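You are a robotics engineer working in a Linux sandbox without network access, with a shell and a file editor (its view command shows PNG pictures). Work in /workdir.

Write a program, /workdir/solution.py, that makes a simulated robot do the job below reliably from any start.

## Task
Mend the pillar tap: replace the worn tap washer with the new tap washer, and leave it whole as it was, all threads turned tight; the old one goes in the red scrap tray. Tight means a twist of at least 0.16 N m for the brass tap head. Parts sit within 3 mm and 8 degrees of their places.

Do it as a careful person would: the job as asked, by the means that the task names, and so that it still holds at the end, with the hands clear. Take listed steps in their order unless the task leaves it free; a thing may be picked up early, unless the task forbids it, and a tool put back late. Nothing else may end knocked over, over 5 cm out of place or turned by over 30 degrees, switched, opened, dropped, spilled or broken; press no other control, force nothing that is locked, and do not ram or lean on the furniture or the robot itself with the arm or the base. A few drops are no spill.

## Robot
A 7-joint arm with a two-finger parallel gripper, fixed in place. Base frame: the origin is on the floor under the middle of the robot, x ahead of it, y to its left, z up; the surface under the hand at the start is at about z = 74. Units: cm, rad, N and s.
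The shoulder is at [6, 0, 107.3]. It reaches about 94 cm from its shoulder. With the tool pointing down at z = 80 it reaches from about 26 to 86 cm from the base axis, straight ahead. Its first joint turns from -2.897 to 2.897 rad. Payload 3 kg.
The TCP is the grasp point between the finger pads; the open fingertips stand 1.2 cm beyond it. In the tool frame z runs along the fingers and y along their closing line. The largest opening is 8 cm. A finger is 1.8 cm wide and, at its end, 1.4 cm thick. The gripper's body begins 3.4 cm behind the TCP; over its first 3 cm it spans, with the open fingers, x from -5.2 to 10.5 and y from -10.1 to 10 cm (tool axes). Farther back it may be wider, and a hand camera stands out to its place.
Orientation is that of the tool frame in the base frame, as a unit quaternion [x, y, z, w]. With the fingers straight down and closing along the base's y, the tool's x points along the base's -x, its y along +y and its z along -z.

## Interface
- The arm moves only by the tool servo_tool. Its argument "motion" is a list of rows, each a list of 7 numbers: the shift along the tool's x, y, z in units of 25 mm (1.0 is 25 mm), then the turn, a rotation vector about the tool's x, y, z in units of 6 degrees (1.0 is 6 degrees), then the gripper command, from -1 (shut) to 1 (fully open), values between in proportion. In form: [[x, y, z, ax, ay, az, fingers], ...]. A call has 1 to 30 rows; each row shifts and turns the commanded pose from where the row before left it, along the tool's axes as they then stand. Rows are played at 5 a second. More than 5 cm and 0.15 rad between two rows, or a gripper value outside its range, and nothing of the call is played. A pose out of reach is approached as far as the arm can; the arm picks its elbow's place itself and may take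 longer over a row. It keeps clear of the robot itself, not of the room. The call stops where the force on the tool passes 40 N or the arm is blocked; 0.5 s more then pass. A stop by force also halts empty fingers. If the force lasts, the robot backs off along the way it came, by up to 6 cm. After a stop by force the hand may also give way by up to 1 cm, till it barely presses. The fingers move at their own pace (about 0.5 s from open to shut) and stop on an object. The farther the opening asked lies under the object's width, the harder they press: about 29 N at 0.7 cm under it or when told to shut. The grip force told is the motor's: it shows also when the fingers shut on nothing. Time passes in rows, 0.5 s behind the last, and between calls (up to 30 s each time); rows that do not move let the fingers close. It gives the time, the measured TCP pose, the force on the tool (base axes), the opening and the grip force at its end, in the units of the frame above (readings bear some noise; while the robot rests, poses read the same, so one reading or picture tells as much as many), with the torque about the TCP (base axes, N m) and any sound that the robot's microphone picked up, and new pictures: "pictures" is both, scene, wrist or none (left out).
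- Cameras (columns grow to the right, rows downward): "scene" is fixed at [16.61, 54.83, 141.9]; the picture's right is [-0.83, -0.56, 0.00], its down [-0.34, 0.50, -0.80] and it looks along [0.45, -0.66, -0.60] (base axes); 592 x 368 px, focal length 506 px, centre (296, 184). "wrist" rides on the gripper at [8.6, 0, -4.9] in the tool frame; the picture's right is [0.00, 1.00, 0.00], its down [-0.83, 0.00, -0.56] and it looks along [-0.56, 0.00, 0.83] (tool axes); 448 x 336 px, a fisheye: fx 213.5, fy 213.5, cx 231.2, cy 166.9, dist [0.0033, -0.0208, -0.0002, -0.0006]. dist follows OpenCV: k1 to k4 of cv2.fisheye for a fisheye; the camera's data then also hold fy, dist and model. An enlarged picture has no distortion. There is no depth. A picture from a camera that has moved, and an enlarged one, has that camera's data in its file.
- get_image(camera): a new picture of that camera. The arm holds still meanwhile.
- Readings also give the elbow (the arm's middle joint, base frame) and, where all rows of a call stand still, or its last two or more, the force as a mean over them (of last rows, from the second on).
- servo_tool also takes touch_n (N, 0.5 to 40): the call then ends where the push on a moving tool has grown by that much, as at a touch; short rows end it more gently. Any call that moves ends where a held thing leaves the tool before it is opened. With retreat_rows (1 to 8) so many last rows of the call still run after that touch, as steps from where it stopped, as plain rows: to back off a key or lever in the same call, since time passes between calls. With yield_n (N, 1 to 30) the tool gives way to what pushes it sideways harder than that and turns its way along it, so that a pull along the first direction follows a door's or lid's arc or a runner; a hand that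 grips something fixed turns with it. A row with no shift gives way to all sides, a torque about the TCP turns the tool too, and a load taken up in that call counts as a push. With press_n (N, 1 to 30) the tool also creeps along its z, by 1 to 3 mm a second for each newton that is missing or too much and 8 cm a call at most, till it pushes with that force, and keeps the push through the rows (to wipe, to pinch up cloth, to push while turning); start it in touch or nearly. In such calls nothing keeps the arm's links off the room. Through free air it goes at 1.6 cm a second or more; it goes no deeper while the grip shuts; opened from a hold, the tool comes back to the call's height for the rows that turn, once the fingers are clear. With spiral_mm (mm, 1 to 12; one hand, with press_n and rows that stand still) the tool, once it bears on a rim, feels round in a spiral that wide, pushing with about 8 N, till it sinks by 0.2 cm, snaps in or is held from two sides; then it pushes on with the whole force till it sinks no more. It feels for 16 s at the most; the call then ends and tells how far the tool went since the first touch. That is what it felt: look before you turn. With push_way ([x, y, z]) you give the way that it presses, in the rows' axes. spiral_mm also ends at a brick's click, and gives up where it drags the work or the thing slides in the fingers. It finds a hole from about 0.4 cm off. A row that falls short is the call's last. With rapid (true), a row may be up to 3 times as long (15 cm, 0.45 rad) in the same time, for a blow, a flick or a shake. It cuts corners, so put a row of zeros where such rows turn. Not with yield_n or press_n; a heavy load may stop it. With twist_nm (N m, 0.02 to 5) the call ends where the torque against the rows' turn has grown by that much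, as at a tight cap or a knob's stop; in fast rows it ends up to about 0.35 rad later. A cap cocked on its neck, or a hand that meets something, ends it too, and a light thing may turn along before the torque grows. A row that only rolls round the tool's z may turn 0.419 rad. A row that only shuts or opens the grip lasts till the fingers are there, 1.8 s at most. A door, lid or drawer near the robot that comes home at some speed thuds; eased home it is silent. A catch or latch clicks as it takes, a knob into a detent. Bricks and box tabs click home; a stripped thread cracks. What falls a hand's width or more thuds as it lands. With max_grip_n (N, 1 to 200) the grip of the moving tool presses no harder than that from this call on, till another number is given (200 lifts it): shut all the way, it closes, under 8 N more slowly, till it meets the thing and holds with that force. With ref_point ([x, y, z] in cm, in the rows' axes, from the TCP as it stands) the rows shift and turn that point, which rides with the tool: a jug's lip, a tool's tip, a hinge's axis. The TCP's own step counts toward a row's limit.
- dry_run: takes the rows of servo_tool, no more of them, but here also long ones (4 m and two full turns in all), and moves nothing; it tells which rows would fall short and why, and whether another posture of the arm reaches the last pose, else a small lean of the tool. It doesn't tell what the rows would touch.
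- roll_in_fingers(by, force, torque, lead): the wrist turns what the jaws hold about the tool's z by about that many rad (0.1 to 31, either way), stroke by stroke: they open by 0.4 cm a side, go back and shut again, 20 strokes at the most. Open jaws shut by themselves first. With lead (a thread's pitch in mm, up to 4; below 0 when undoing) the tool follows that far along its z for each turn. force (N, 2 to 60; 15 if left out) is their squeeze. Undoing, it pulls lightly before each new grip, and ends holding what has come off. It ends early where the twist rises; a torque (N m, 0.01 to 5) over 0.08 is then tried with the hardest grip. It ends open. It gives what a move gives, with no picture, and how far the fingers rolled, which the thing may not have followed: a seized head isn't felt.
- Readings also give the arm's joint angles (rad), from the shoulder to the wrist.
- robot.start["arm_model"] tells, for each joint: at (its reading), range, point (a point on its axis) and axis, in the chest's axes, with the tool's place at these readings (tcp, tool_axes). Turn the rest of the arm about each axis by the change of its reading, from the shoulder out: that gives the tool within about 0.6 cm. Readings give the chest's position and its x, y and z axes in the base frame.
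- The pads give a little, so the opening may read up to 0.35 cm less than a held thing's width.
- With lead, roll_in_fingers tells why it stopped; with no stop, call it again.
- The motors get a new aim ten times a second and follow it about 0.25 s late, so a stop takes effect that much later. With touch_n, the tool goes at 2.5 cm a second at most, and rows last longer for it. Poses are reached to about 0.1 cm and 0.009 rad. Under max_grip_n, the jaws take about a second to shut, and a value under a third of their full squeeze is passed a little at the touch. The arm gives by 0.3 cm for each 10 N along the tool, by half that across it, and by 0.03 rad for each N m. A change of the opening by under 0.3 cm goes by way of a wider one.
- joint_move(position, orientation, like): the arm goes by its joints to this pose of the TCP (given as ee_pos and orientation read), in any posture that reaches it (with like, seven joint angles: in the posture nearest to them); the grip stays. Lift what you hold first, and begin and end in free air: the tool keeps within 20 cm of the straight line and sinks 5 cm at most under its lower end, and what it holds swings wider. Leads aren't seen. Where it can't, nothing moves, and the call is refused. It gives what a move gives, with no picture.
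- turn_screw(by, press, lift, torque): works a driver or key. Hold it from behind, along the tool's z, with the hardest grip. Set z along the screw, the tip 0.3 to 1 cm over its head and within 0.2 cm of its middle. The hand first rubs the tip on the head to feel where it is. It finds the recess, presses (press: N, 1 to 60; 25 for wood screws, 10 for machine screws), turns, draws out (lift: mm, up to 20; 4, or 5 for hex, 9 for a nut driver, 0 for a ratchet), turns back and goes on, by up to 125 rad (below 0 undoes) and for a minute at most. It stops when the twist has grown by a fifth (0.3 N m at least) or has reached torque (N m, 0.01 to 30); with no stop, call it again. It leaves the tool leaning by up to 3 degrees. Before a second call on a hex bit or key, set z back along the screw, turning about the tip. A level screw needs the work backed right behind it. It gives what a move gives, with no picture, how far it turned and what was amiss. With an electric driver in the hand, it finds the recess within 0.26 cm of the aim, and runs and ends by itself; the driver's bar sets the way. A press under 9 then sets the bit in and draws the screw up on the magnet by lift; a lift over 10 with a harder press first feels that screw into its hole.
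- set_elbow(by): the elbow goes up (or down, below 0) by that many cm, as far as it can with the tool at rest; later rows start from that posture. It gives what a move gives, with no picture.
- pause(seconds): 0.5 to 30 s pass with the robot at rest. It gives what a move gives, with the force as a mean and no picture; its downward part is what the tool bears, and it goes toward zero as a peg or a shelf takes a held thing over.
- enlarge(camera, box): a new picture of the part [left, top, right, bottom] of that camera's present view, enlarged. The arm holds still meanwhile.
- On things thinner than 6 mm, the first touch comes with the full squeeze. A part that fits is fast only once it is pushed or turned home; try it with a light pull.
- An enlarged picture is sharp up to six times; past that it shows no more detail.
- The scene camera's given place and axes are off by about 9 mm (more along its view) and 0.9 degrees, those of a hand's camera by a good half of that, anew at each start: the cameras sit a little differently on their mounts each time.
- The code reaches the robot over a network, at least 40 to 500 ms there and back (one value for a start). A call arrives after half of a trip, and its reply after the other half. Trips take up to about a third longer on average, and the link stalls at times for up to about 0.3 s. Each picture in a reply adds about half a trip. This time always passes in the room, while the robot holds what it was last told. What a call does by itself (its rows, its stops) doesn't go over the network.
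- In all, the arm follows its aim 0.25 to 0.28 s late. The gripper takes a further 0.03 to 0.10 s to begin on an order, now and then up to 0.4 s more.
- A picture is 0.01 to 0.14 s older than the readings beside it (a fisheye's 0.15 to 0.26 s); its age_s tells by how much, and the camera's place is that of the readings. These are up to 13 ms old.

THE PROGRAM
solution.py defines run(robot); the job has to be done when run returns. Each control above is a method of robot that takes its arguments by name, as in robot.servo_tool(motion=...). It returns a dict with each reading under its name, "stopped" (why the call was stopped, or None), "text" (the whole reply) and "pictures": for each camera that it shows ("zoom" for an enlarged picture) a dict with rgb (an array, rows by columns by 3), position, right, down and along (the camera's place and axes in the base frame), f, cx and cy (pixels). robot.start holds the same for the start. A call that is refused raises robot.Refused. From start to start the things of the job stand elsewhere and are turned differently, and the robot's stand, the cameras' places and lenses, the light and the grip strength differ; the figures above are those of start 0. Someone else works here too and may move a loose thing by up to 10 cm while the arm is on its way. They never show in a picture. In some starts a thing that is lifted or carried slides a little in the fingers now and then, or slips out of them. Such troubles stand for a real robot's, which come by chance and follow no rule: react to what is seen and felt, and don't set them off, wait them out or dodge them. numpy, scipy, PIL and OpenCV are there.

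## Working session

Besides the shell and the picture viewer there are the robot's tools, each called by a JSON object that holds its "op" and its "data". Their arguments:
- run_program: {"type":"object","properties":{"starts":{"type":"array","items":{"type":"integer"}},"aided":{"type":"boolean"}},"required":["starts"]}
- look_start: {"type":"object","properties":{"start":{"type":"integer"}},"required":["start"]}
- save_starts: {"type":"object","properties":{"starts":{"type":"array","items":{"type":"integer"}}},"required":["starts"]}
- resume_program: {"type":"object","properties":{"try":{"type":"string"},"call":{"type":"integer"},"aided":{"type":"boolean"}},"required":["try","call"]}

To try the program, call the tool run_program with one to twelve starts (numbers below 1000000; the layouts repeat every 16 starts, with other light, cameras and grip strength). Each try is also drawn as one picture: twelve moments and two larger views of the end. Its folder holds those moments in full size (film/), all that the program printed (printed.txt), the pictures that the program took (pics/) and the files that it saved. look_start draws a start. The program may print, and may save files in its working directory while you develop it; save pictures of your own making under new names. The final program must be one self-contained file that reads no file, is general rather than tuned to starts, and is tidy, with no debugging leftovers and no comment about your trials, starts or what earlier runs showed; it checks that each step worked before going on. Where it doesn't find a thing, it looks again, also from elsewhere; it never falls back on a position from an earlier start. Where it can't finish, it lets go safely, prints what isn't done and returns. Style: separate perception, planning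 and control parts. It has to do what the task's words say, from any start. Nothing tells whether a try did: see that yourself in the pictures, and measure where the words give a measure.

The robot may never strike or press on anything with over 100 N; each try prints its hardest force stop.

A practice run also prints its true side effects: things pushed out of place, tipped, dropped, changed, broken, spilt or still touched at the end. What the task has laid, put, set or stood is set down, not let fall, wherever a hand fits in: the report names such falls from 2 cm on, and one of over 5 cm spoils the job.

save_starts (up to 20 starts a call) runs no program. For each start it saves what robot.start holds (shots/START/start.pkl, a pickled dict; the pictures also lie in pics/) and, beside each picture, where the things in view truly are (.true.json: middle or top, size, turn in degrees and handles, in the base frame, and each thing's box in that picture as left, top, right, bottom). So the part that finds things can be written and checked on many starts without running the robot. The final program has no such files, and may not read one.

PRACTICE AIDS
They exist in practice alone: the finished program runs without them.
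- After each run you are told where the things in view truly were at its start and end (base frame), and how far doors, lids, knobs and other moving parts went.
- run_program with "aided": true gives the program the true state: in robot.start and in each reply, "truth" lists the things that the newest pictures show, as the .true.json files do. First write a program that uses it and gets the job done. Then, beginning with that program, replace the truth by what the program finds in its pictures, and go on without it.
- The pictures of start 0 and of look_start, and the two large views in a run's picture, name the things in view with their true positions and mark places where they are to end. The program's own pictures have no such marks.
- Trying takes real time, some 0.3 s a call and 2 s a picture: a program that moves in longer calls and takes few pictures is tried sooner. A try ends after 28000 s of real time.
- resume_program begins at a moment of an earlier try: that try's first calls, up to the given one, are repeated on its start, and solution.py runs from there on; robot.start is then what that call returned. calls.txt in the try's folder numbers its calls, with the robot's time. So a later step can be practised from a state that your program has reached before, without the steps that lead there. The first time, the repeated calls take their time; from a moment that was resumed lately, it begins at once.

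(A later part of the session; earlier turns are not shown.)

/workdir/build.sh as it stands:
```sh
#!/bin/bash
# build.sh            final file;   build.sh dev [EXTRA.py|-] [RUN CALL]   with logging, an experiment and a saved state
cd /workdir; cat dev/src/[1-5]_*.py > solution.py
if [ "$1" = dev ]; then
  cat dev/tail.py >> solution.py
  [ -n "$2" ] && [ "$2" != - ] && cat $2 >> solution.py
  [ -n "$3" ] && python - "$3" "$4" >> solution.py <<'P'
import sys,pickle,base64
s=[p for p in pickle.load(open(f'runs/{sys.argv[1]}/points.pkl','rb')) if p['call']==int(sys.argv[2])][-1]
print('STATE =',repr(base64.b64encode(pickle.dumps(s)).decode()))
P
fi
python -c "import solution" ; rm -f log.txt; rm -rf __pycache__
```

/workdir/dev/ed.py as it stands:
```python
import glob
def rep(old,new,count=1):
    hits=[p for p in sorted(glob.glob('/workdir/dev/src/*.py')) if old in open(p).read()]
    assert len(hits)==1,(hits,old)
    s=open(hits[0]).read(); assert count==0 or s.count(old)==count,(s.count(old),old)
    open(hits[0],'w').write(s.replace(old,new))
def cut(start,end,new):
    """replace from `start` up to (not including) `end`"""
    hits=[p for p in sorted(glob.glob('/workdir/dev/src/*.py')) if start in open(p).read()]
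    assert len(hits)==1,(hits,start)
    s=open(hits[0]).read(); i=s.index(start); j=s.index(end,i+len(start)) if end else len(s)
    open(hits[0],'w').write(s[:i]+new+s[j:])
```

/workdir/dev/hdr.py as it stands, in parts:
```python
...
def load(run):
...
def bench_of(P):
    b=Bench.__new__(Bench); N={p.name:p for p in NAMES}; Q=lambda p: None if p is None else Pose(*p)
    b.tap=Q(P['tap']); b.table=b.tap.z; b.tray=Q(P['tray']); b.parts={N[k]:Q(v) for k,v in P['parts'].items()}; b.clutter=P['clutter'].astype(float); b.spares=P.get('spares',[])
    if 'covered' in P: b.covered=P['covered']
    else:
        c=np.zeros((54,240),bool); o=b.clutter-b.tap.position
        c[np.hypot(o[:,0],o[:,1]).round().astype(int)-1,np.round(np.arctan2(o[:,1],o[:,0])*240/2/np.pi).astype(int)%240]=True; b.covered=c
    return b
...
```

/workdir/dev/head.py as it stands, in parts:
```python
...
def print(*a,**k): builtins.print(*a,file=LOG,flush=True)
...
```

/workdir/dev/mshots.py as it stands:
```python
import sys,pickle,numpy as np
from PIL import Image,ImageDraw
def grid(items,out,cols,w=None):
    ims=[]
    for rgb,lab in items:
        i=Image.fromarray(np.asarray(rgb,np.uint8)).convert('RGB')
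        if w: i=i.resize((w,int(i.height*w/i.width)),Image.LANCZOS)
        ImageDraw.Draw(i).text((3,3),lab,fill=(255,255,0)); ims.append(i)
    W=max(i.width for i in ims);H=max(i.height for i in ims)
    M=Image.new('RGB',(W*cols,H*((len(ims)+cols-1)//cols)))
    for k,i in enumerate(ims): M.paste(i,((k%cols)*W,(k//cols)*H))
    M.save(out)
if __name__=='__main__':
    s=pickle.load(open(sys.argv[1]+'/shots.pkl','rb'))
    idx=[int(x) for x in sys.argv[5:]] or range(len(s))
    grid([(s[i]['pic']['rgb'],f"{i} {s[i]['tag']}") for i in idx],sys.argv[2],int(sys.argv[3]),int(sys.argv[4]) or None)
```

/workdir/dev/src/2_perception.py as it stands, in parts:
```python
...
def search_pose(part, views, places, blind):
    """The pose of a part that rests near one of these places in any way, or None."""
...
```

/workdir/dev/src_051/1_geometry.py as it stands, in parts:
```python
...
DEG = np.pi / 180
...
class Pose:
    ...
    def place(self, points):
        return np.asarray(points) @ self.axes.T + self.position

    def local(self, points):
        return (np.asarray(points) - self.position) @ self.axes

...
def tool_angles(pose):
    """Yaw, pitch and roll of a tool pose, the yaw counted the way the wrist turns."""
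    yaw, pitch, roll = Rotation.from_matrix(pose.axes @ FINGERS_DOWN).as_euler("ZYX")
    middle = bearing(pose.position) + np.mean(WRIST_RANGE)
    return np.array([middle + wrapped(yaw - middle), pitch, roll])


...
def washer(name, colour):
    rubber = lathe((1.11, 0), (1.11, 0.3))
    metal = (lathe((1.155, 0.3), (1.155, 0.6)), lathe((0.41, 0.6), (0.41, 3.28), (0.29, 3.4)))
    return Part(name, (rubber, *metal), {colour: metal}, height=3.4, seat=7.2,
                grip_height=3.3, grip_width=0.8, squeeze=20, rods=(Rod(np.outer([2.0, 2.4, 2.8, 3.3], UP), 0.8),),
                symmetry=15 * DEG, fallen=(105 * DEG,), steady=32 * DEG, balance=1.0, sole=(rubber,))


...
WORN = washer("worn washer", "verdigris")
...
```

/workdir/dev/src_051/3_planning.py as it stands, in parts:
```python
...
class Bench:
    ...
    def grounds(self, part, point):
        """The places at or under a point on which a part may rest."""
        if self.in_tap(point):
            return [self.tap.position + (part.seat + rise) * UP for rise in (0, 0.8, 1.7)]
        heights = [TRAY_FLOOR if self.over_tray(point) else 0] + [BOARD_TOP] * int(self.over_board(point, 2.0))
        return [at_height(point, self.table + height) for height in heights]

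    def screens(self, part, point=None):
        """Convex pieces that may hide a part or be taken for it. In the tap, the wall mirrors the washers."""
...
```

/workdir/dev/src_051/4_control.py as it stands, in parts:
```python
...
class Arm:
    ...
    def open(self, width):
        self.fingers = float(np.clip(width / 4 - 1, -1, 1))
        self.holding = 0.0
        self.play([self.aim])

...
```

View /workdir/tmp/w10.png

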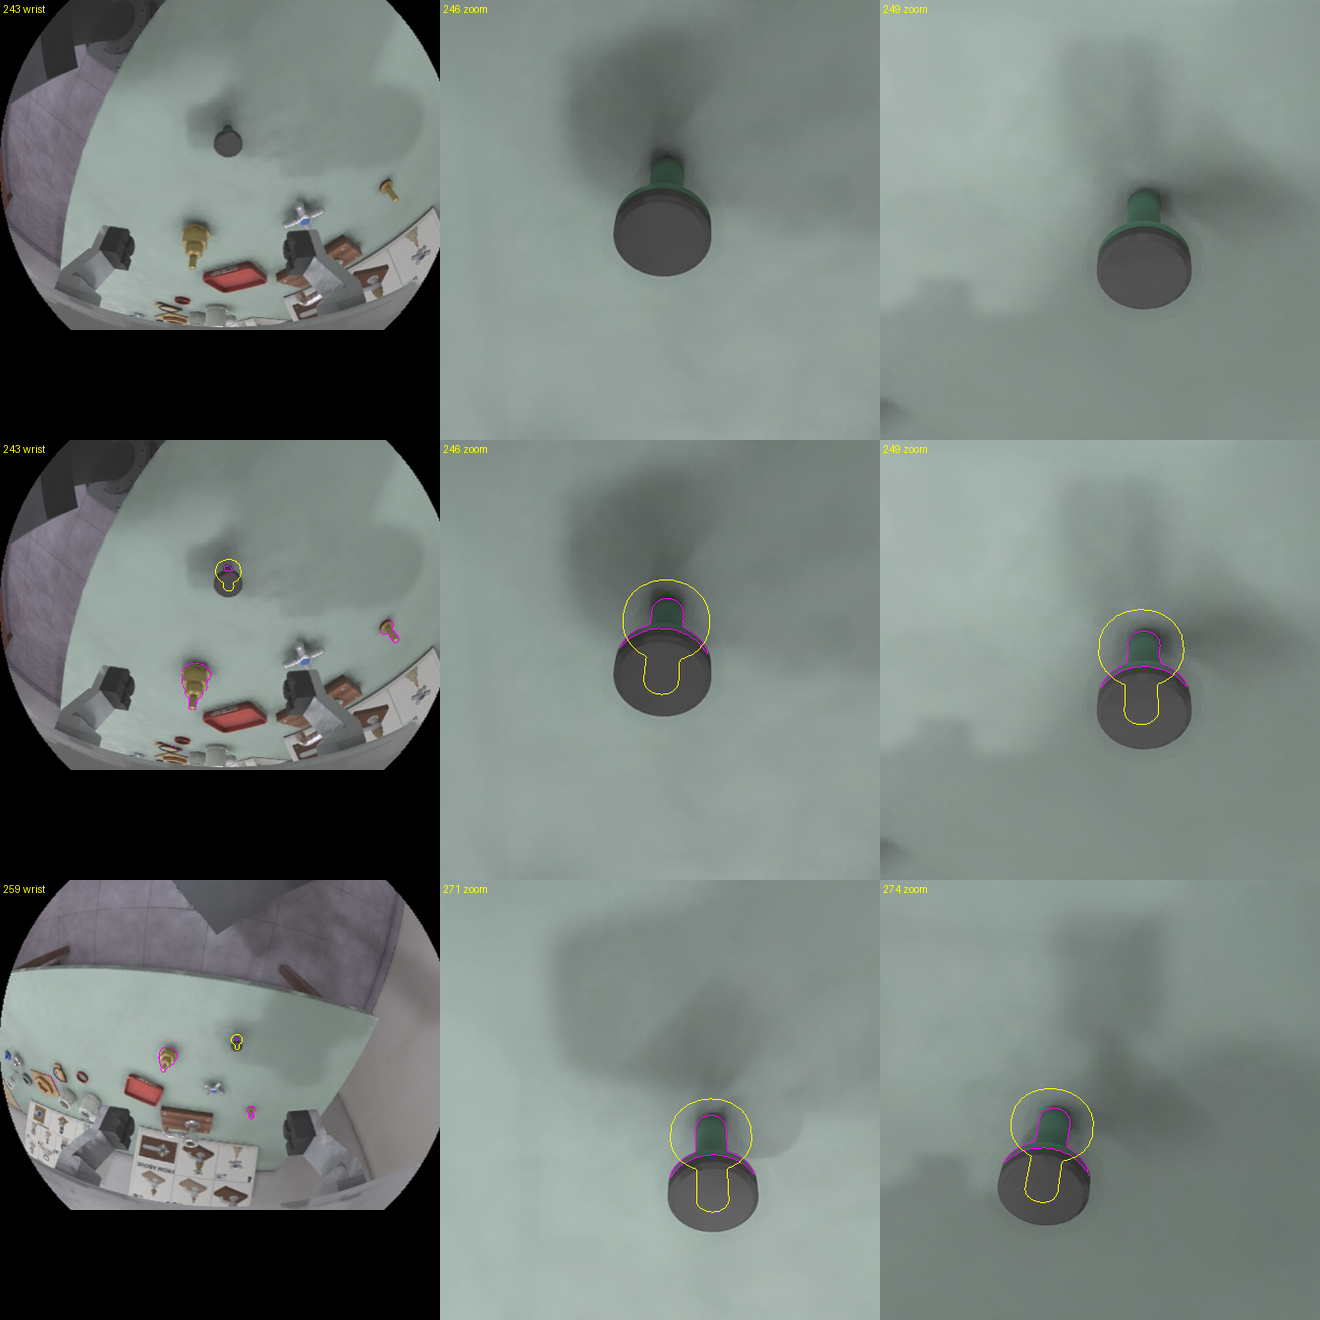

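```bash
cd /workdir && python - <<'P'
import sys; sys.path.insert(0,'dev')
from ed import *
rep('fallen=(105 * DEG,), steady=32','fallen=(105 * DEG, 180 * DEG), steady=32')
P
awk 'length>120' dev/src/*.py; cat > tmp/t_w10.py <<'P'
exec(open('/workdir/dev/hdr.py').read())
S,P=load('053_start10'); b=bench_of(P)
for cs in ((246,249),(271,274)):
    vs=[s['view'] for s in S if s['call'] in cs]
    for off in ([0,0],[1.5,0],[-1,1.5]):
        near=np.r_[np.array([25.2,40.6])+off,75]
        p=search_pose(WORN,vs,b.grounds(WORN,near),b.screens(WORN,near))
        print(cs,None if p is None else (p.place(WORN.middle),p.tilt/DEG))
for g in (b.grasps,b.pinches,b.grabs):
    G=g(WORN,p); print(g.__name__,len(G),[(p.local(x.tool.position),tool_angles(x.tool)/DEG,x.opening) for x in G[:2]])
P
python tmp/t_w10.py; bash build.sh dev - 053_start10 240
```

```text
(246, 249) (array([25.11, 40.63, 75.61]), np.float64(179.17709625246832))
(246, 249) (array([25.11, 40.63, 75.61]), np.float64(179.17709625246832))
(246, 249) (array([25.12, 40.63, 75.61]), np.float64(179.19671735882386))
(271, 274) (array([25.13, 40.61, 75.65]), np.float64(178.85272086096126))
(271, 274) (array([25.13, 40.61, 75.65]), np.float64(178.85272086096126))
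(271, 274) (array([25.13, 40.61, 75.65]), np.float64(178.855501093883))
grasps 0 []
pinches 0 []
grabs 400 [(array([0.01, 0.  , 1.  ]), array([75.,  0.,  0.]), np.float64(3.711877553518348)), (array([0.01, 0.  , 1.  ]), array([82.5,  0. ,  0. ]), np.float64(3.7071998317667147))]
```

{"op": "resume_program", "data": {"try": "053_start10", "call": 240, "aided": true}}

```text
start 10: the program ran to its end; ended at 1007 s after 309 calls; force stops 0; side effects: none; picture: runs/054_start10/film.png
truly, at the start (base frame, cm): new tap washer middle [34.7, 62.3, 75.7], turned -127.0 degrees; brass tap head middle [51.5, 57.1, 85.1], turned -45.0 degrees; cross handle middle [51.5, 57.1, 88.2], turned -45.0 degrees; scrap tray top [54.0, 39.6, 74.4], turned -64.0 degrees
truly, at the end (base frame, cm): new tap washer middle [34.7, 62.3, 75.7], turned -127.0 degrees; brass tap head middle [39.4, 35.2, 77.1], turned -153.0 degrees; cross handle middle [37.4, 49.2, 75.0], turned -67.0 degrees; worn tap washer middle [53.8, 39.7, 76.1], turned 40.0 degrees; scrap tray top [54.1, 39.7, 74.4], turned -64.0 degrees; trap body middle [76.2, 34.5, 77.6], turned 45.0 degrees; trap bottom middle [83.3, 26.7, 76.6], turned -45.0 degrees; black sealing ring middle [76.2, 19.7, 75.2], turned -45.0 degrees; red seal middle [68.8, 25.7, 74.6], turned -45.0 degrees; seal rest middle [76.2, 19.7, 74.5], turned -45.0 degrees; trap leaflet middle [110.4, 35.5, 87.3], turned -45.0 degrees; red scrap tray middle [54.1, 39.7, 74.9], turned -64.0 degrees
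While trying to put the worn washer in the scrap tray: the worn washer isn't in sight
Not done: put the worn washer in the scrap tray; put the new washer in; screw the head in tight; push the handle on; see that the
```

```bash
cd /workdir && ls && cat build.sh && wc -l dev/src/*.py && cat runs/054_start10/log.txt | tail -60 | cut -c1-220
```

```text
build.sh
c.sh
dev
f.sh
l.sh
mont.py
pics
runs
seq.sh
shots
show.sh
solution.py
start0
tmp
#!/bin/bash
# build.sh            final file;   build.sh dev [EXTRA.py|-] [RUN CALL]   with logging, an experiment and a saved state
cd /workdir; cat dev/src/[1-5]_*.py > solution.py
if [ "$1" = dev ]; then
  cat dev/tail.py >> solution.py
  [ -n "$2" ] && [ "$2" != - ] && cat $2 >> solution.py
  [ -n "$3" ] && python - "$3" "$4" >> solution.py <<'P'
import sys,pickle,base64
s=[p for p in pickle.load(open(f'runs/{sys.argv[1]}/points.pkl','rb')) if p['call']==int(sys.argv[2])][-1]
print('STATE =',repr(base64.b64encode(pickle.dumps(s)).decode()))
P
fi
python -c "import solution" ; rm -f log.txt; rm -rf __pycache__
  264 dev/src/1_geometry.py
  463 dev/src/2_perception.py
  351 dev/src/3_planning.py
  150 dev/src/4_control.py
  552 dev/src/5_job.py
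 1780 total
ESTs worn washer at call 457 None  match=0.42 0.2s
  458 n=5  p=[ 79.26  25.44 106.2 ] a=[198.1   0.3  -0.2] F=[0.4, -0.3, -0.3] Tz=0.01 w=7.98 g=0.1 q=[ 0.01  1.04  0.88  0.68 -0.72  1.61 -2.94] e=118.89 
  459 n=30  p=[ 55.59  26.77 106.18] a=[-23.3  -0.1   0.2] F=[0.5, -0.2, 0.5] Tz=0.01 w=7.98 g=0.0 q=[-0.16  0.07  0.67  2.03 -0.04  1.06  0.93] e=138.21 
  460 n=4  p=[ 52.37  26.88 106.21] a=[-52.7  -0.1   0.4] F=[-0.3, 0.3, -0.6] Tz=-0.01 w=7.98 g=0.1 q=[-0.14 -0.04  0.66  2.13  0.03  1.03  1.43] e=139.02 
  462 n=22  p=[ 52.42  26.94 106.06] a=[107.4  -0.3  -0.2] F=[0.0, 0.0, -0.4] Tz=-0.01 w=7.98 g=0.0 q=[-0.05 -0.03  0.57  2.13  0.02  1.03 -1.36] e=139.23 
  465 n=8  p=[ 77.98  29.13 106.16] a=[51.1 -0.5 -0.2] F=[0.3, 0.2, 0.4] Tz=-0.01 w=7.98 g=0.1 q=[ 0.22  0.93  0.39  0.7  -0.31  1.53 -0.42] e=119.87 
  466 n=5  p=[79.06 29.56 87.13] a=[51.1 -0.2 -0.1] F=[0.5, 0.1, 0.3] Tz=0.0 w=7.98 g=0.2 q=[ 0.2   1.08  0.35  0.93 -0.33  1.17 -0.39] e=115.39 
  469 n=17  p=[79.03 29.5  87.19] a=[171.5   0.2  -0.2] F=[0.6, 0.0, 0.1] Tz=0.01 w=7.98 g=0.1 q=[ 0.07  1.14  0.64  0.93 -0.61  1.22 -2.4 ] e=114.2 
ESTs worn washer at call 471 None  match=0.19 0.2s
SAY While trying to put the worn washer in the scrap tray: the worn washer isn't in sight
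STEP put the worn washer in the scrap tray POINT call=471 t=840.3
  472 n=30  p=[53.63 41.18 87.03] a=[-46.4  -0.3   0.2] F=[-0.4, 0.3, -0.8] Tz=0.01 w=7.98 g=0.1 q=[ 0.62  0.5   0.1   1.92 -0.08  0.72  1.58] e=131.31 
  473 n=1  p=[52.86 41.52 87.13] a=[-53.5  -0.3   0.4] F=[0.2, -0.4, 0.5] Tz=0.01 w=7.98 g=0.1 q=[ 0.65  0.49  0.08  1.93 -0.07  0.71  1.71] e=130.98 
  475 n=1  p=[52.78 41.52 89.33] a=[-53.2  -0.4   0.3] F=[0.5, -0.1, -1.0] Tz=-0.02 w=7.98 g=0.0 q=[ 0.65  0.45  0.09  1.93 -0.06  0.76  1.7 ] e=131.9 
  476 n=10  p=[49.56 56.9  89.57] a=[18.1 -0.3 -0.1] F=[-0.3, -0.4, 0.3] Tz=-0.03 w=7.98 g=0.1 q=[ 0.65  0.74  0.34  1.48 -0.28  0.96  0.75] e=125.31 
  479 n=13  p=[52.19 55.57 89.56] a=[108.6  -0.1  -0.1] F=[-0.1, 0.6, -0.2] Tz=-0.04 w=7.98 g=0.0 q=[ 0.44  0.83  0.59  1.43 -0.5   1.03 -0.76] e=124.04 
ESTw worn washer at call 481 None  match=0.00 0.4s
ESTs worn washer at call 481 None  match=0.53 0.4s
  482 n=5  p=[ 52.12  55.45 106.22] a=[108.2  -0.1   0.1] F=[0.4, -0.4, -0.6] Tz=0.02 w=7.98 g=0.0 q=[ 0.44  0.66  0.65  1.26 -0.39  1.34 -0.82] e=128.23 
  483 n=10  p=[ 41.07  30.29 105.96] a=[36.2 -0.1  0.1] F=[0.2, -0.2, -0.5] Tz=0.0 w=7.98 g=0.0 q=[ 0.11 -0.29  0.58  2.36  0.18  1.02 -0.06] e=139.58 
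  485 n=11  p=[ 51.5   38.06 106.02] a=[-43.6  -0.   -0.1] F=[0.2, -0.3, 0.0] Tz=0.02 w=7.98 g=0.0 q=[ 0.07  0.18  0.66  1.91 -0.13  1.09  1.54] e=137.19 
  487 n=22  p=[ 51.45  38.19 106.08] a=[116.7   0.2  -0.3] F=[-1.2, 0.3, 0.8] Tz=0.02 w=7.98 g=0.0 q=[-0.24  0.26  1.01  1.91 -0.25  1.1  -1.17] e=136.81 
  489 n=1  p=[ 51.28  37.94 105.98] a=[116.4  -0.2   0.1] F=[0.5, 0.0, -0.4] Tz=0.02 w=7.98 g=0.0 q=[ 0.08  0.17  0.65  1.92 -0.11  1.09 -1.26] e=137.32 
  491 n=13  p=[ 74.92  35.12 105.94] a=[25.1  0.  -0.1] F=[-0.1, 0.2, -0.6] Tz=0.05 w=7.98 g=0.1 q=[ 0.35  0.9   0.27  0.74 -0.21  1.52  0.1 ] e=120.61 
  492 n=5  p=[75.85 35.76 87.12] a=[25.1 -0.1 -0. ] F=[-0.5, 0.5, -0.2] Tz=-0.01 w=7.98 g=0.0 q=[ 0.34  1.04  0.24  0.97 -0.23  1.15  0.12] e=116.38 
  495 n=13  p=[74.89 37.17 86.93] a=[-64.7   0.1   0.1] F=[-0.1, 0.7, 0.5] Tz=0.01 w=7.98 g=0.2 q=[ 0.5   1.02 -0.01  1.    0.01  1.12  1.62] e=116.79 
ESTs worn washer at call 497 None  match=0.57 0.2s
  498 n=5  p=[ 74.07  36.64 105.94] a=[-64.5   0.1   0.1] F=[-0.1, -0.7, -0.7] Tz=0.0 w=7.98 g=0.1 q=[ 0.5   0.87 -0.01  0.77  0.01  1.5   1.62] e=121.2 
  499 n=16  p=[ 40.56  45.23 106.25] a=[48.4 -0.3  0. ] F=[0.4, -0.3, 0.2] Tz=-0.02 w=7.98 g=0.1 q=[ 0.57  0.07  0.36  2.   -0.03  1.06  0.1 ] e=138.04 
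  501 n=10  p=[ 75.35  33.63 105.77] a=[24.2  0.1  0.1] F=[0.2, -0.4, -0.2] Tz=-0.02 w=7.98 g=0.1 q=[ 0.39  0.86  0.13  0.8  -0.1   1.49  0.06] e=121.79 
  502 n=5  p=[76.35 34.35 86.92] a=[24.2 -0.   0.1] F=[-1.3, -0.4, -0.5] Tz=-0.01 w=7.98 g=0.1 q=[ 0.39  1.03  0.12  0.99 -0.11  1.13  0.07] e=116.78 
  505 n=13  p=[75.7  35.91 86.94] a=[-66.1  -0.1  -0.2] F=[-0.3, 0.5, 0.8] Tz=0.01 w=7.98 g=0.1 q=[ 0.55  1.04 -0.13  0.97  0.12  1.15  1.58] e=116.18 
ESTs worn washer at call 507 None  match=0.48 0.2s
  508 n=5  p=[ 74.74  35.4  105.95] a=[-65.9  -0.1  -0.2] F=[0.1, 0.1, -0.7] Tz=-0.01 w=7.98 g=0.1 q=[ 0.53  0.89 -0.13  0.74  0.1   1.52  1.59] e=120.69 
  509 n=9  p=[ 49.38  54.9  106.15] a=[-31.8  -0.1   0. ] F=[0.3, -0.1, 0.2] Tz=0.04 w=7.98 g=0.0 q=[ 0.87  0.49  0.04  1.41 -0.02  1.24  1.47] e=131.35 
  511 n=12  p=[ 77.37  28.62 106.01] a=[51.2 -0.1  0.5] F=[-0.2, -0.1, 1.0] Tz=0.01 w=7.98 g=0.1 q=[ 0.32  0.85  0.12  0.81 -0.09  1.48 -0.48] e=121.84 
  512 n=5  p=[77.36 28.57 86.9 ] a=[50.9  0.   0.3] F=[-0.3, -0.7, 0.0] Tz=0.0 w=7.98 g=0.1 q=[ 0.31  0.95  0.12  1.12 -0.1   1.07 -0.46] e=118.65 
  515 n=13  p=[79.08 28.29 87.02] a=[140.8   0.    0.1] F=[-0.4, 0.0, 0.7] Tz=0.01 w=7.98 g=0.0 q=[ 0.18  1.06  0.35  0.97 -0.34  1.16 -1.97] e=116.08 
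ESTs worn washer at call 517 None  match=0.26 0.2s
  518 n=5  p=[ 77.99  28.07 105.83] a=[140.8  -0.1   0. ] F=[0.3, -0.6, -1.5] Tz=0.01 w=7.98 g=0.0 q=[ 0.21  0.91  0.38  0.76 -0.29  1.52 -2.  ] e=120.67 
  519 n=10  p=[ 49.28  54.75 106.04] a=[128.    0.2   0.1] F=[0.5, -0.2, 0.2] Tz=-0.04 w=7.98 g=0.1 q=[ 0.52  0.53  0.5   1.41 -0.26  1.26 -1.19] e=130.94 
  521 n=9  p=[ 16.67  42.88 106.37] a=[68.8 -0.3 -0. ] F=[-1.0, -0.9, 0.1] Tz=0.02 w=7.98 g=0.0 q=[ 0.62 -0.4   0.67  2.42  0.28  1.05 -0.1 ] e=138.89 
  523 n=17  p=[ 79.81  22.71 105.97] a=[107.    0.1  -0.1] F=[-0.5, 1.3, 0.3] Tz=-0.02 w=7.98 g=0.1 q=[ 0.22  0.88  0.17  0.76 -0.14  1.5  -1.52] e=121.15 
  524 n=5  p=[81.02 23.01 86.72] a=[107.    0.1   0.1] F=[1.0, 0.6, -0.5] Tz=0.01 w=7.98 g=0.1 q=[ 0.21  1.04  0.16  0.97 -0.16  1.14 -1.51] e=116.06 
  527 n=13  p=[80.52 24.65 86.97] a=[197.2   0.1   0. ] F=[-0.7, 0.0, -0.2] Tz=-0.01 w=7.98 g=0.0 q=[ 0.1   1.07  0.4   0.96 -0.38  1.17 -2.98] e=115.84 
ESTs worn washer at call 529 None  match=0.17 0.2s
  530 n=5  p=[ 79.35  24.48 106.05] a=[197.1   0.1  -0.1] F=[-0.5, 0.1, 0.0] Tz=0.01 w=7.98 g=0.1 q=[ 0.13  0.91  0.44  0.75 -0.34  1.52 -3.01] e=120.79 
  531 n=28  p=[ 21.15  55.18 106.02] a=[-11.4  -0.1  -0.1] F=[-0.2, 0.3, 0.1] Tz=0.02 w=7.98 g=0.0 q=[ 0.71  0.1   0.61  1.99 -0.07  1.07  1.55] e=138.22 
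  533 n=22  p=[ 21.21  54.99 105.98] a=[148.8   0.1   0.1] F=[0.5, -0.2, 0.8] Tz=-0.01 w=7.98 g=0.2 q=[ 0.56  0.11  0.76  2.   -0.09  1.07 -1.24] e=137.88 
  535 n=17  p=[ 40.57  20.95 105.94] a=[26.8  0.2  0.3] F=[-0.3, -1.0, 0.5] Tz=0.01 w=7.98 g=0.1 q=[ 0.09 -0.46  0.43  2.53  0.22  1.05 -0.11] e=138.92 
  537 n=11  p=[ 52.16  26.96 105.87] a=[-52.7  -0.1  -0.1] F=[-0.5, 0.0, -0.3] Tz=0.03 w=7.98 g=0.1 q=[-0.15 -0.03  0.67  2.13  0.02  1.04  1.44] e=139.07 
  539 n=22  p=[ 52.11  26.91 106.  ] a=[107.1  -0.1   0.1] F=[0.2, -0.4, -0.4] Tz=-0.02 w=7.98 g=0.1 q=[-0.06 -0.03  0.58  2.13  0.02  1.04 -1.36] e=139.21 
  542 n=8  p=[ 77.83  28.97 105.95] a=[50.7 -0.1  0.2] F=[-0.6, 0.6, -0.1] Tz=0.0 w=7.98 g=0.0 q=[ 0.22  0.93  0.39  0.72 -0.31  1.54 -0.41] e=120.29 
  543 n=5  p=[78.99 29.18 87.16] a=[50.7 -0.   0.1] F=[0.0, 0.3, 1.4] Tz=0.03 w=7.98 g=0.1 q=[ 0.19  1.07  0.35  0.95 -0.33  1.17 -0.39] e=115.31 
  546 n=17  p=[78.69 29.27 86.98] a=[170.7   0.1   0.1] F=[0.5, 0.3, 0.2] Tz=0.0 w=7.98 g=0.0 q=[ 0.05  1.13  0.65  0.96 -0.62  1.21 -2.38] e=114.79 
ESTs worn washer at call 548 None  match=0.21 0.2s
SAY While trying to put the worn washer in the scrap tray: the worn washer isn't in sight
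STEP put the worn washer in the scrap tray POINT call=548 t=1003.3
  549 n=10  p=[ 77.65  28.92 106.04] a=[170.5   0.1   0.1] F=[0.2, -0.2, -1.1] Tz=0.03 w=7.98 g=0.0 q=[ 0.11  0.96  0.67  0.74 -0.54  1.56 -2.44] e=119.92 
SAY Not done: put the worn washer in the scrap tray; put the new washer in; screw the head in tight; push the handle on; see that the worn washer is still in the tray
```

```bash
cd /workdir && cat dev/src/5_job.py
```

```text
# ============================================================================= job

PATIENCE = 25            # the weight of mishaps after which a step is given up
STROKE = 183 * DEG       # of the wrist on the head
TIGHT = 0.36             # N m; well over the least that counts as tight


class Job:
    def __init__(self, robot):
        self.troubles = (Mishap, robot.Refused, ValueError, cv2.error)    # the last two: a picture that makes no sense
        self.arm = Arm(robot)
        self.eyes = Eyes(robot, self.arm)
        self.bench = None
        self.homes = {}      # part: its pose in the whole tap
        self.lost = {}       # part: where it was last known to be
        self.held = None     # the part in the hand,
        self.grip = None     # its pose in the tool's frame,
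        self.lean = None     # and, where that pose is unsure, the pitch at which it was picked up
        self.dropped = set()  # parts that have fallen to where they are
        self.foiled = []     # tool poses at which a grip has failed
        self.doubted = []    # places from which a part has seemed to move

    def run(self):
        steps = [("find the tap", self.find_tap),
                 ("take the handle off", self.take_handle_off),
                 ("take the head out", self.take_head_out),
                 ("put the worn washer in the scrap tray", self.scrap_worn_washer),
                 ("put the new washer in", self.fit_new_washer),
                 ("screw the head in tight", self.fit_head),
                 ("push the handle on", self.fit_handle),
                 ("see that the worn washer is still in the tray", self.scrap_worn_washer)]
        try:
            while steps and self.persist(*steps[0]):
                steps.pop(0)
        finally:
            self.withdraw()
            print("Not done: " + "; ".join(name for name, _ in steps) if steps else "The tap is mended.")

    def persist(self, name, step):
        """Tries a step, with the hand emptied before each new try."""
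        patience = PATIENCE
        while patience > 0:
            try:
                self.empty_hand()
                step()
                return True
            except self.troubles as trouble:
                print(f"While trying to {name}: {trouble}")
                patience -= getattr(trouble, "weight", Mishap.weight)
        return False

    def empty_hand(self):
        """Notes a part that has slipped out as lost, and puts down one that is still held."""
        part = self.held
        if part is None:
            return
        if not self.arm.holding:
            self.lost[part] = self.arm.pose.position
            self.dropped.add(part)
            self.held = None
        elif not self.bench.on_tap(part, self.arm.pose @ self.grip) or self.lifts_freely():
            self.check_grip()
            self.lift()
            self.park()
        else:
            self.release()

    def withdraw(self):
        """Lets go of whatever is held, on a free spot or else straight below, and takes the hand up."""
        arm = self.arm
        table = self.bench.table if self.bench else TABLE_GUESS

        def lower():
            if arm.holding:
                arm.move(arm.aim.lifted_to(table), pace=0.4, touch_n=2.5)
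                arm.open(open_width(arm.width))

        def rise():
            arm.move(raised(arm.aim, table + HIGH), pace=2.0)

        for step in (self.empty_hand, lower, rise):
            try:
                step()
            except self.troubles as trouble:
                print(f"While letting go: {trouble}")

    # ---- the steps

    def find_tap(self):
        """Finds the tap, and measures it and the hand camera's mount on the handle's blue cap."""
        views, cap = self.search_tap()
        self.bench = self.map_bench(views, cap)
        sightings = []
        boxes = np.vstack([HAND, finger_boxes(8.0)])
        for station in STATIONS:
            tool = calibration_pose(cap, *station)
            if self.bench.room(tool, boxes, self.bench.obstacles()) < 0.7 or not self.arm.reaches([tool]):
                continue
            self.travel(tool)
            close_up = self.eyes.close_up(cap - 0.5 * UP, 4.0)
            pixel = cap_pixel(close_up, cap)
            if pixel is None:
                continue
            mount, place, misfit = calibrate([*sightings, (close_up, pixel)], cap)
            if misfit < 0.1:
                sightings.append((close_up, pixel))
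                cap, self.eyes.mounts["wrist"] = place, mount
                for view in views + [view for view, _ in sightings]:
                    view.remount(mount)
                self.bench = self.map_bench(views, cap)
        if len(sightings) < 6:
            raise Mishap("too few close views agree on the blue cap")
        self.homes[HANDLE] = self.bench.parts[HANDLE] = handle_under([view for view, _ in sightings], cap)

    def take_handle_off(self):
        pose = self.locate(HANDLE)
        if self.bench.on_tap(HANDLE, pose):
            self.pick_up(HANDLE, pose)
            self.park()
            self.confirm(HANDLE, lambda pose: not self.bench.on_tap(HANDLE, pose), "is still on the tap")

    def take_head_out(self):
        pose = self.locate(HEAD)
        self.homes.setdefault(HEAD, standing(self.bench.tap.position + HEAD.seat * UP, pose.yaw))
        if self.bench.on_tap(HEAD, pose):
            if self.in_thread(pose):
                self.unscrew(pose)
                self.lift()
            else:
                self.pick_up(HEAD, pose)
            self.park()
            self.confirm(HEAD, lambda pose: not self.bench.on_tap(HEAD, pose), "is still on the tap")

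    def scrap_worn_washer(self):
        pose = self.locate(WORN)
        if not self.bench.on_tap(WORN, pose):
            self.find_tray()
            if self.in_tray(pose) and WORN not in self.dropped:
                return
        self.dropped.discard(WORN)
        self.pick_up(WORN, pose)
        if self.lean is not None:      # too unsure a grip to carry it high
            self.park()
            self.pick_up(WORN, self.locate(WORN))
        tray = self.find_tray().position
        if not self.set_down(tray + TRAY_FLOOR * UP, lambda: gap(self.find_tray(go=False).position, tray) < 1):
            raise Mishap("the tray has moved or has no room for the hand")
        self.confirm(WORN, self.in_tray, "isn't in the tray")

    def fit_new_washer(self):
        home = standing(self.bench.tap.position + NEW.seat * UP)

        def seated(pose):
            top = pose.place(NEW.height * UP) - home.place(NEW.height * UP)
            return abs(top[2]) < 0.25 and gap(top, 0) < 0.35

        pose = self.locate(NEW)
        if seated(pose) and NEW not in self.dropped:
            return
        self.fetch(NEW, pose)
        home = standing(home.position, (tool_pose(home.position, bearing(home.position)) @ self.grip).yaw)
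        self.offer(home, RIM_TOP - NEW.seat)
        self.push_home(home, 0.15)
        self.release()
        self.confirm(NEW, seated, "isn't seated")

    def fit_head(self):
        """The thread ends at the turn at which it was started, so a head that ends askew is started anew."""
        home = self.homes[HEAD]
        self.seat_head(home)
        for _ in range(2):
            if askew(HEAD, self.bench.parts[HEAD], home):
                self.take_head_out()
                self.seat_head(home)

    def seat_head(self, home):
        pose = self.locate(HEAD)
        if self.in_thread(pose):
            self.grip_hexagon(pose, 140 * DEG)
        else:
            if not self.bench.on_tap(HEAD, pose):
                self.fit_new_washer()      # sees that it is still seated
            self.fetch(HEAD, pose, home)
            self.offer(home, NEW.seat + NEW.height - HEAD.seat)
        self.push_home(home, 0.8)
        pose = self.arm.pose @ self.grip
        self.screw_in(standing(at_height(home.position, pose.z), pose.yaw))
        self.release()
        self.confirm(HEAD, lambda pose: abs(pose.z - home.z) < 0.2, "isn't down on its seat")

    def fit_handle(self):
        home = self.homes[HANDLE]

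        def in_place(pose):
            return (gap(pose.position, home.position) < 0.25 and abs(pose.z - home.z) < 0.17 and pose.tilt < 5 * DEG
                    and not askew(HANDLE, pose, home))

        pose = self.locate(HANDLE)
        if in_place(pose) and HANDLE not in self.dropped:
            return
        self.fetch(HANDLE, pose, home)
        self.offer(home, HEAD.seat + HEAD.height - HANDLE.seat)
        self.push_home(home, 0.6)
        self.arm.move(self.arm.aim.shifted(-1.0 * UP), pace=0.1, touch_n=10)
        self.release()
        self.confirm(HANDLE, in_place, "isn't in its place")

    # ---- looking

    def search_tap(self):
        """Views from round the tap and the rough place of its cap; sweeps the table if no picture shows it."""
        arm, eyes = self.arm, self.eyes
        first = [eyes.overview("wrist"), eyes.overview("scene")]
        arm.move(raised(arm.aim, TABLE_GUESS + HIGH))
        tried = []
        for way in [None] + [angle * DEG for angle in (0, 45, 90, -45, -90)]:
            if way is not None:
                arm.move(tool_pose(at_height(45 * heading(way), TABLE_GUESS + HIGH + 5), way))
                first = [eyes.overview("wrist"), eyes.overview("scene")]
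            for guess in guess_tap(first)[:3]:
                if any(gap(guess, other) < 6 for other in tried):
                    continue
                tried.append(guess)
                views = []
                for tool in survey_poses(guess, TABLE_GUESS):
                    arm.move(tool)
                    views.append(eyes.overview())
                cap = find_cap(views)
                if cap is not None and gap(cap, guess) < 12:
                    return first[:1] + views, cap
        raise Impasse("no tap is in sight")

    @staticmethod
    def map_bench(views, cap):
        foot = cap - CAP_TOP * UP
        return Bench(standing(foot, find_spout(views, foot)), views)

    def look_round(self, near):
        """Overviews from here, then from higher up: of a place, and of the table round the tap."""
        yield self.eyes.overview()
        tap = self.bench.tap.position
        side = 22 * heading(bearing(tap) + np.pi / 2)
        for point in (near, tap, 0.75 * tap + side, 0.75 * tap - side):
            for tool in survey_poses(point, self.bench.table):
                self.travel(tool)
                yield self.eyes.overview()
        yield self.eyes.overview("scene")

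    def find_tray(self, go=True):
        bench = self.bench
        if go and bench.tray is not None:
            self.travel(bench.viewpoints(bench.tray.position)[0])
        for view in self.look_round((bench.tray or bench.tap).position):
            tray = find_tray(view, bench.table)
            if tray is not None:
                bench.tray = tray
                return tray
        raise Impasse("the scrap tray isn't in sight")

    def locate(self, part):
        """The part's pose, looked for where it should be, and then wherever its colour shows."""
        bench = self.bench
        if part in bench.parts and part not in self.lost:
            near = bench.parts[part].place(part.middle)
            if self.inspect(part, near, bench.parts[part]):
                return bench.parts[part]
            self.lost[part] = near
        near = self.lost.setdefault(part, bench.tap.position)
        yaw = (bench.parts.get(part) or self.homes.get(part) or bench.tap).yaw
        bench.parts[part] = standing(bench.tap.position + (part.seat + 1) * UP, yaw)    # most in the way there
        tap_top = bench.tap.position + (part.seat + part.middle[2]) * UP
        self.view_from(bench.viewpoints(at_height(near, bench.table))[0])
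        tried = []
        for turn, view in enumerate(self.look_round(near)):
            for place in bench.suspects(part, view, near, most_doubt=35 + 6 * turn)[:3] + [tap_top]:
                if all(np.linalg.norm(place - other) > 2.5 for other in tried):
                    tried.append(place)
                    if self.inspect(part, place):
                        del self.lost[part]
                        if bench.over_tray(bench.parts[part].position, 7.0):    # the fall may have pushed the tray
                            self.find_tray()
                        return bench.parts[part]
        raise Impasse(f"the {part.name} isn't in sight")

    def view_from(self, tool):
        self.travel(tool)
        if self.held is None and self.arm.fingers < 1:
            self.arm.open(8.0)

    def inspect(self, part, near, expected=None):
        """Measures the part's pose near a place, from two sides. Returns whether it is there."""
        bench = self.bench
        yaw = tool_angles(self.arm.aim)[0]
        views = []
        for tool in sorted(bench.viewpoints(near), key=lambda tool: abs(tool_angles(tool)[0] - yaw)):
            self.view_from(tool)
            views.append(self.eyes.close_up(near, part.size + (1.5 if expected else 3.5)))
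        places, screens = bench.grounds(part, near), bench.screens(part, near)
        pose = measure_pose(part, views, places, expected, screens, bench.in_tap(near))
        if pose is None:
            return False
        if pose.tilt < (15 if part.sole and bench.on_tap(part, pose) else 6) * DEG:
            pose = standing(pose.place(part.grip_height * UP) - part.grip_height * UP, pose.yaw)
            pose = nearest_turn(part, pose, bench.parts[part].yaw)
        bench.parts[part] = pose
        return True

    def confirm(self, part, test, fault):
        if not test(self.locate(part)):
            raise Mishap(f"the {part.name} {fault}")

    def in_tray(self, pose):
        return self.bench.over_tray(pose.place(WORN.middle), -0.8) and pose.z < self.bench.table + 2

    def in_thread(self, pose):
        seat = self.bench.tap.position + HEAD.seat * UP
        return gap(pose.position, seat) < 0.4 and pose.z - seat[2] < 0.75

    def check_still(self, part, pose):
        """Makes sure that a part is still at the pose that was measured.

        One look from close by can mislead, so a pose that was doubted and has been measured again is believed.
        """
        middle = pose.place(part.middle)
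        if self.bench.on_tap(part, pose) or any(np.linalg.norm(middle - place) < 0.2 for place in self.doubted):
            return
        view = self.eyes.close_up(middle, part.size + 1)
        outlines = Outlines(part, [view], middle, part.size + 0.5, blind=self.bench.screens(part))
        now = outlines.fit(pose, np.array([0.1, 0.1, 0.01, 0.01, 0.01, 0.02]), softness=FINE)
        least = 0.2 if part is HANDLE and pose.tilt > np.pi / 2 else 0.5    # bare chrome mirrors the fingers
        shift = np.linalg.norm(view.project(now.place(part.middle)) - view.project(middle)) / view.scale(middle)
        if outlines.match(now) < least or shift > 0.3:
            self.doubted.append(middle)
            raise Mishap(f"the {part.name} has moved")

    def check_grip(self):
        """Looks how the held part sits in the fingers now."""
        part = self.held
        if self.lean is not None:
            return
        view = self.eyes.close_up((self.arm.pose @ self.grip).place(part.middle), part.size + 1.5)
        seen = estimate_grip(part, view, self.arm.pose, self.grip)
        if np.linalg.norm(seen.place(part.points) - self.grip.place(part.points), axis=1).max() > 0.25:
            self.grip = seen

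    # ---- handling

    def travel(self, goal):
        arm = self.arm
        load = self.grip.place(self.held.points) if self.held else None
        pace = 2.5 if self.held else 4.0
        for pose in self.bench.route(arm.aim, goal, arm.width if self.held else 4 * arm.fingers + 4, load):
            shift, turn = np.abs(pose.position - arm.aim.position).max(), np.abs(pose.axes - arm.aim.axes).max()
            if shift > 0.01 or turn > 1e-3:
                arm.move(pose, pace)
                if arm.mind_elbow():
                    arm.move(pose, pace)

    def pick_up(self, part, pose):
        """Lifts a part by whatever grip will do; the last of them may brush a leaflet that the part lies against."""
        bench = self.bench
        for grips in (bench.grasps, bench.pinches, bench.grabs, functools.partial(bench.grabs, give=2.5)):
            if self.take(part, pose, grips(part, pose)):
                return
        self.foiled = []
        raise Impasse(f"the hand doesn't fit round the {part.name}")

    def fetch(self, part, pose, goal=None):
        """Lifts a part by its proper grip; one that lies or is hemmed in is first stood in the open."""
        for _ in range(5):
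            if self.take(part, pose, self.bench.grasps(part, pose, goal)):
                return
            self.pick_up(part, pose)
            self.park()
            pose = self.locate(part)
        raise Mishap(f"the {part.name} can't be stood up")

    def take(self, part, pose, grasps):
        """Lifts a part by the first of these grips that the arm reaches, if there is one."""
        for grasp in grasps:
            if not any(alike(grasp.tool, tool) for tool in self.foiled) and self.arm.comes_down_to(grasp.tool):
                self.grasp(part, pose, grasp)
                self.lift()
                return True
        return False

    def grasp(self, part, pose, grasp):
        arm, tool = self.arm, grasp.tool
        clear = part.heights(pose).max() + 0.8 - lowest_corner(finger_boxes(grasp.opening), tool)
        self.travel(tool.shifted((clear + 1.5) * UP))
        arm.open(grasp.opening)
        self.check_still(part, pose)
        arm.settle(tool.shifted(clear * UP))
        if arm.move(tool, pace=0.4, touch_n=5):
            arm.settle(tool)
        elif arm.pose.z > tool.z + 0.3:
            self.foiled.append(tool)
            arm.move(arm.aim.shifted(clear * UP), pace=1.0)
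            raise Mishap(f"the fingers met something on their way to the {part.name}")
        self.check_still(part, pose)
        self.shut_on(part, pose, grasp)

    def shut_on(self, part, pose, grasp):
        arm = self.arm
        miss = grasp.tool.local(arm.pose.position) * [part is not HANDLE, 0, 1]    # the pads centre the part
        arm.close(part.squeeze)
        if not arm.holding or abs(arm.width - (grasp.width or arm.width)) > 0.3:
            self.foiled.append(grasp.tool)
            arm.open(max(open_width(arm.width), grasp.opening))
            raise Mishap(f"the fingers didn't shut on the {part.name}")
        self.held, self.grip = part, (grasp.tool.inverse() @ pose).shifted(-miss)
        self.lean = None if grasp.width else tool_angles(grasp.tool)[1]
        self.bench.parts.pop(part, None)

    def lift(self):
        """Draws the held part straight up, slowly while it may still be in the tap."""
        arm = self.arm
        pose = arm.aim @ self.grip
        if self.bench.on_tap(self.held, pose):
            top = {HANDLE: HEAD.seat + HEAD.height, HEAD: WORN.seat + WORN.height}.get(self.held, RIM_TOP)
            arm.move(arm.aim.shifted(max(0.5, self.bench.table + top + 0.5 - pose.z) * UP), pace=0.3)
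        arm.move(arm.aim.shifted(1.5 * UP), pace=1.0)

    def lifts_freely(self):
        """A light pull, within the arm's give; the tool stays where it was if the held part is fast."""
        arm = self.arm
        start, z = arm.aim, arm.pose.z
        arm.move(start.lifted_to(z + 0.55), pace=0.2)
        if arm.pose.z > z + 0.3:
            return True
        arm.move(start)
        return False

    def release(self):
        arm, part = self.arm, self.held
        pose = self.bench.parts[part] = arm.pose @ self.grip
        self.held = None
        self.dropped.discard(part)
        arm.open(open_width(arm.width))
        arm.move(arm.aim.lifted_to(max(arm.aim.z + 1, part.heights(pose).max() + 2.5)), pace=1.5)
        if pose.tilt > 6 * DEG or self.lean is not None:
            self.lost[part] = pose.place(part.middle)

    def park(self):
        """Puts the held part on a free spot of the table."""
        spots = self.bench.free_spots(self.arm.aim.position)
        if self.lean is not None or best_pitch(self.held, self.grip)[0] > 1:
            spots = spots[gap(spots, self.arm.aim.position) > 7]     # it won't be easier to stand up where it lay
        while len(spots):
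            spot = spots[0]
            if self.set_down(spot, lambda: self.is_bare(spot)):
                return
            spots = spots[gap(spots, spot) > 5]
        self.travel(raised(self.arm.aim, self.bench.table + LOOK_HEIGHT + 5, spare=8))    # the arm is freer there
        raise Mishap("no free spot is in reach")

    def is_bare(self, spot):
        """Whether the hand's camera shows bare table round a spot, as far as it sees."""
        view = self.eyes.overview()
        points = spot + np.vstack([ring(2.0), ring(4.0)])
        hidden = ~view.heeded([(self.arm.pose @ self.grip).place(self.held.points)])
        return view.marked(view.mask("table") | hidden | ~view.lit, points, outside=True).mean() > 0.9

    def set_down(self, spot, still_free):
        """Lowers the held part till it touches, and lets go. Returns False where the spot won't do."""
        arm, part = self.arm, self.held
        hover = 7 if self.lean is None else 3.5
        for looked in (False, True):
            options = self.bench.set_downs(part, self.grip, arm.width, spot, self.lean)
            tool = next(filter(arm.comes_down_to, options), None)
            if tool is None:
                return False
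            self.travel(tool.shifted(hover * UP))
            if not looked:
                self.check_grip()
        if not still_free():
            return False
        arm.move(tool.shifted(2.5 * UP), pace=1.5)
        reserve = 1.0 + max(0, lowest_corner(finger_boxes(arm.width), tool) - spot[2])
        for _ in range(3):       # a touch that comes early must come again before it is believed
            if arm.move(tool.shifted(-reserve * UP), pace=0.2, touch_n=2.5):
                raise Mishap(f"the {part.name} didn't come down on anything")
            if arm.pose.z < tool.z + 0.4:
                break
        self.release()
        return True

    def offer(self, home, depth):
        """Brings the held part just over its place in the tap, into which it goes by depth."""
        part = self.held
        self.travel((home @ self.grip.inverse()).shifted((depth + 2.5) * UP))
        self.check_grip()
        tool = home @ self.grip.inverse()
        upright = -tool.axes[2, 2] > np.cos(8 * DEG)
        if not upright or np.linalg.norm(home.local(tool.position) - part.grip_height * UP) > 0.7:
            raise Mishap(f"the {part.name} has shifted in the fingers")
        self.arm.settle(tool.shifted((depth + 0.4) * UP))

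    def push_home(self, home, within):
        """Presses the held part gently into the tap, till its foot is within so much of its home."""
        for options in ({}, {}, {"spiral_mm": 4}):
            self.arm.press(4, **options)
            if (self.arm.pose @ self.grip).z - home.z < within:
                return
        raise Mishap(f"the {self.held.name} doesn't go into its place")

    def grip_hexagon(self, pose, turn):
        """Grips the head where it sits in the tap, with the wrist near a turn from the line of the arm."""
        arm = self.arm
        grasp = proper_grasp(HEAD, nearest_turn(HEAD, pose, bearing(pose.position) + turn))
        if self.held is None:
            self.grasp(HEAD, pose, grasp)
        else:
            self.held = None
            self.bench.parts[HEAD] = pose
            arm.open(grasp.opening)
            arm.move(grasp.tool, turn=0.4)
            arm.settle(grasp.tool)
            self.shut_on(HEAD, pose, grasp)
        return grasp.tool

    def unscrew(self, pose):
        """Undoes the head by half turns, till a light pull lifts it. Near the thread's end, it pulls more often."""
        for _ in range(12):
            tool = self.grip_hexagon(pose, -40 * DEG)
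            near_end = pose.z - self.homes[HEAD].z > 2.2 * THREAD_PITCH
            for angle in np.linspace(0, STROKE, 7) if near_end else [STROKE]:
                self.arm.move(screwed(tool, angle), turn=0.2)
                if self.lifts_freely():
                    return
            pose = screwed(pose, STROKE)
        raise Mishap("the head doesn't come out")

    def screw_in(self, pose):
        """Runs the head in by half turns till it bites, then tightens it degree by degree."""
        arm = self.arm
        for _ in range(12):
            tool = self.grip_hexagon(pose, 140 * DEG)
            if not arm.move(screwed(tool, -STROKE), turn=0.15, twist_nm=0.1):
                break
            pose = screwed(pose, -STROKE)
        for _ in range(35):
            arm.move(arm.aim.turned(-1.5 * DEG * UP))
            if arm.reading["wrist_torque"][2] > TIGHT:
                return
        raise Mishap("the head doesn't come tight")


def run(robot):
    Job(robot).run()
```

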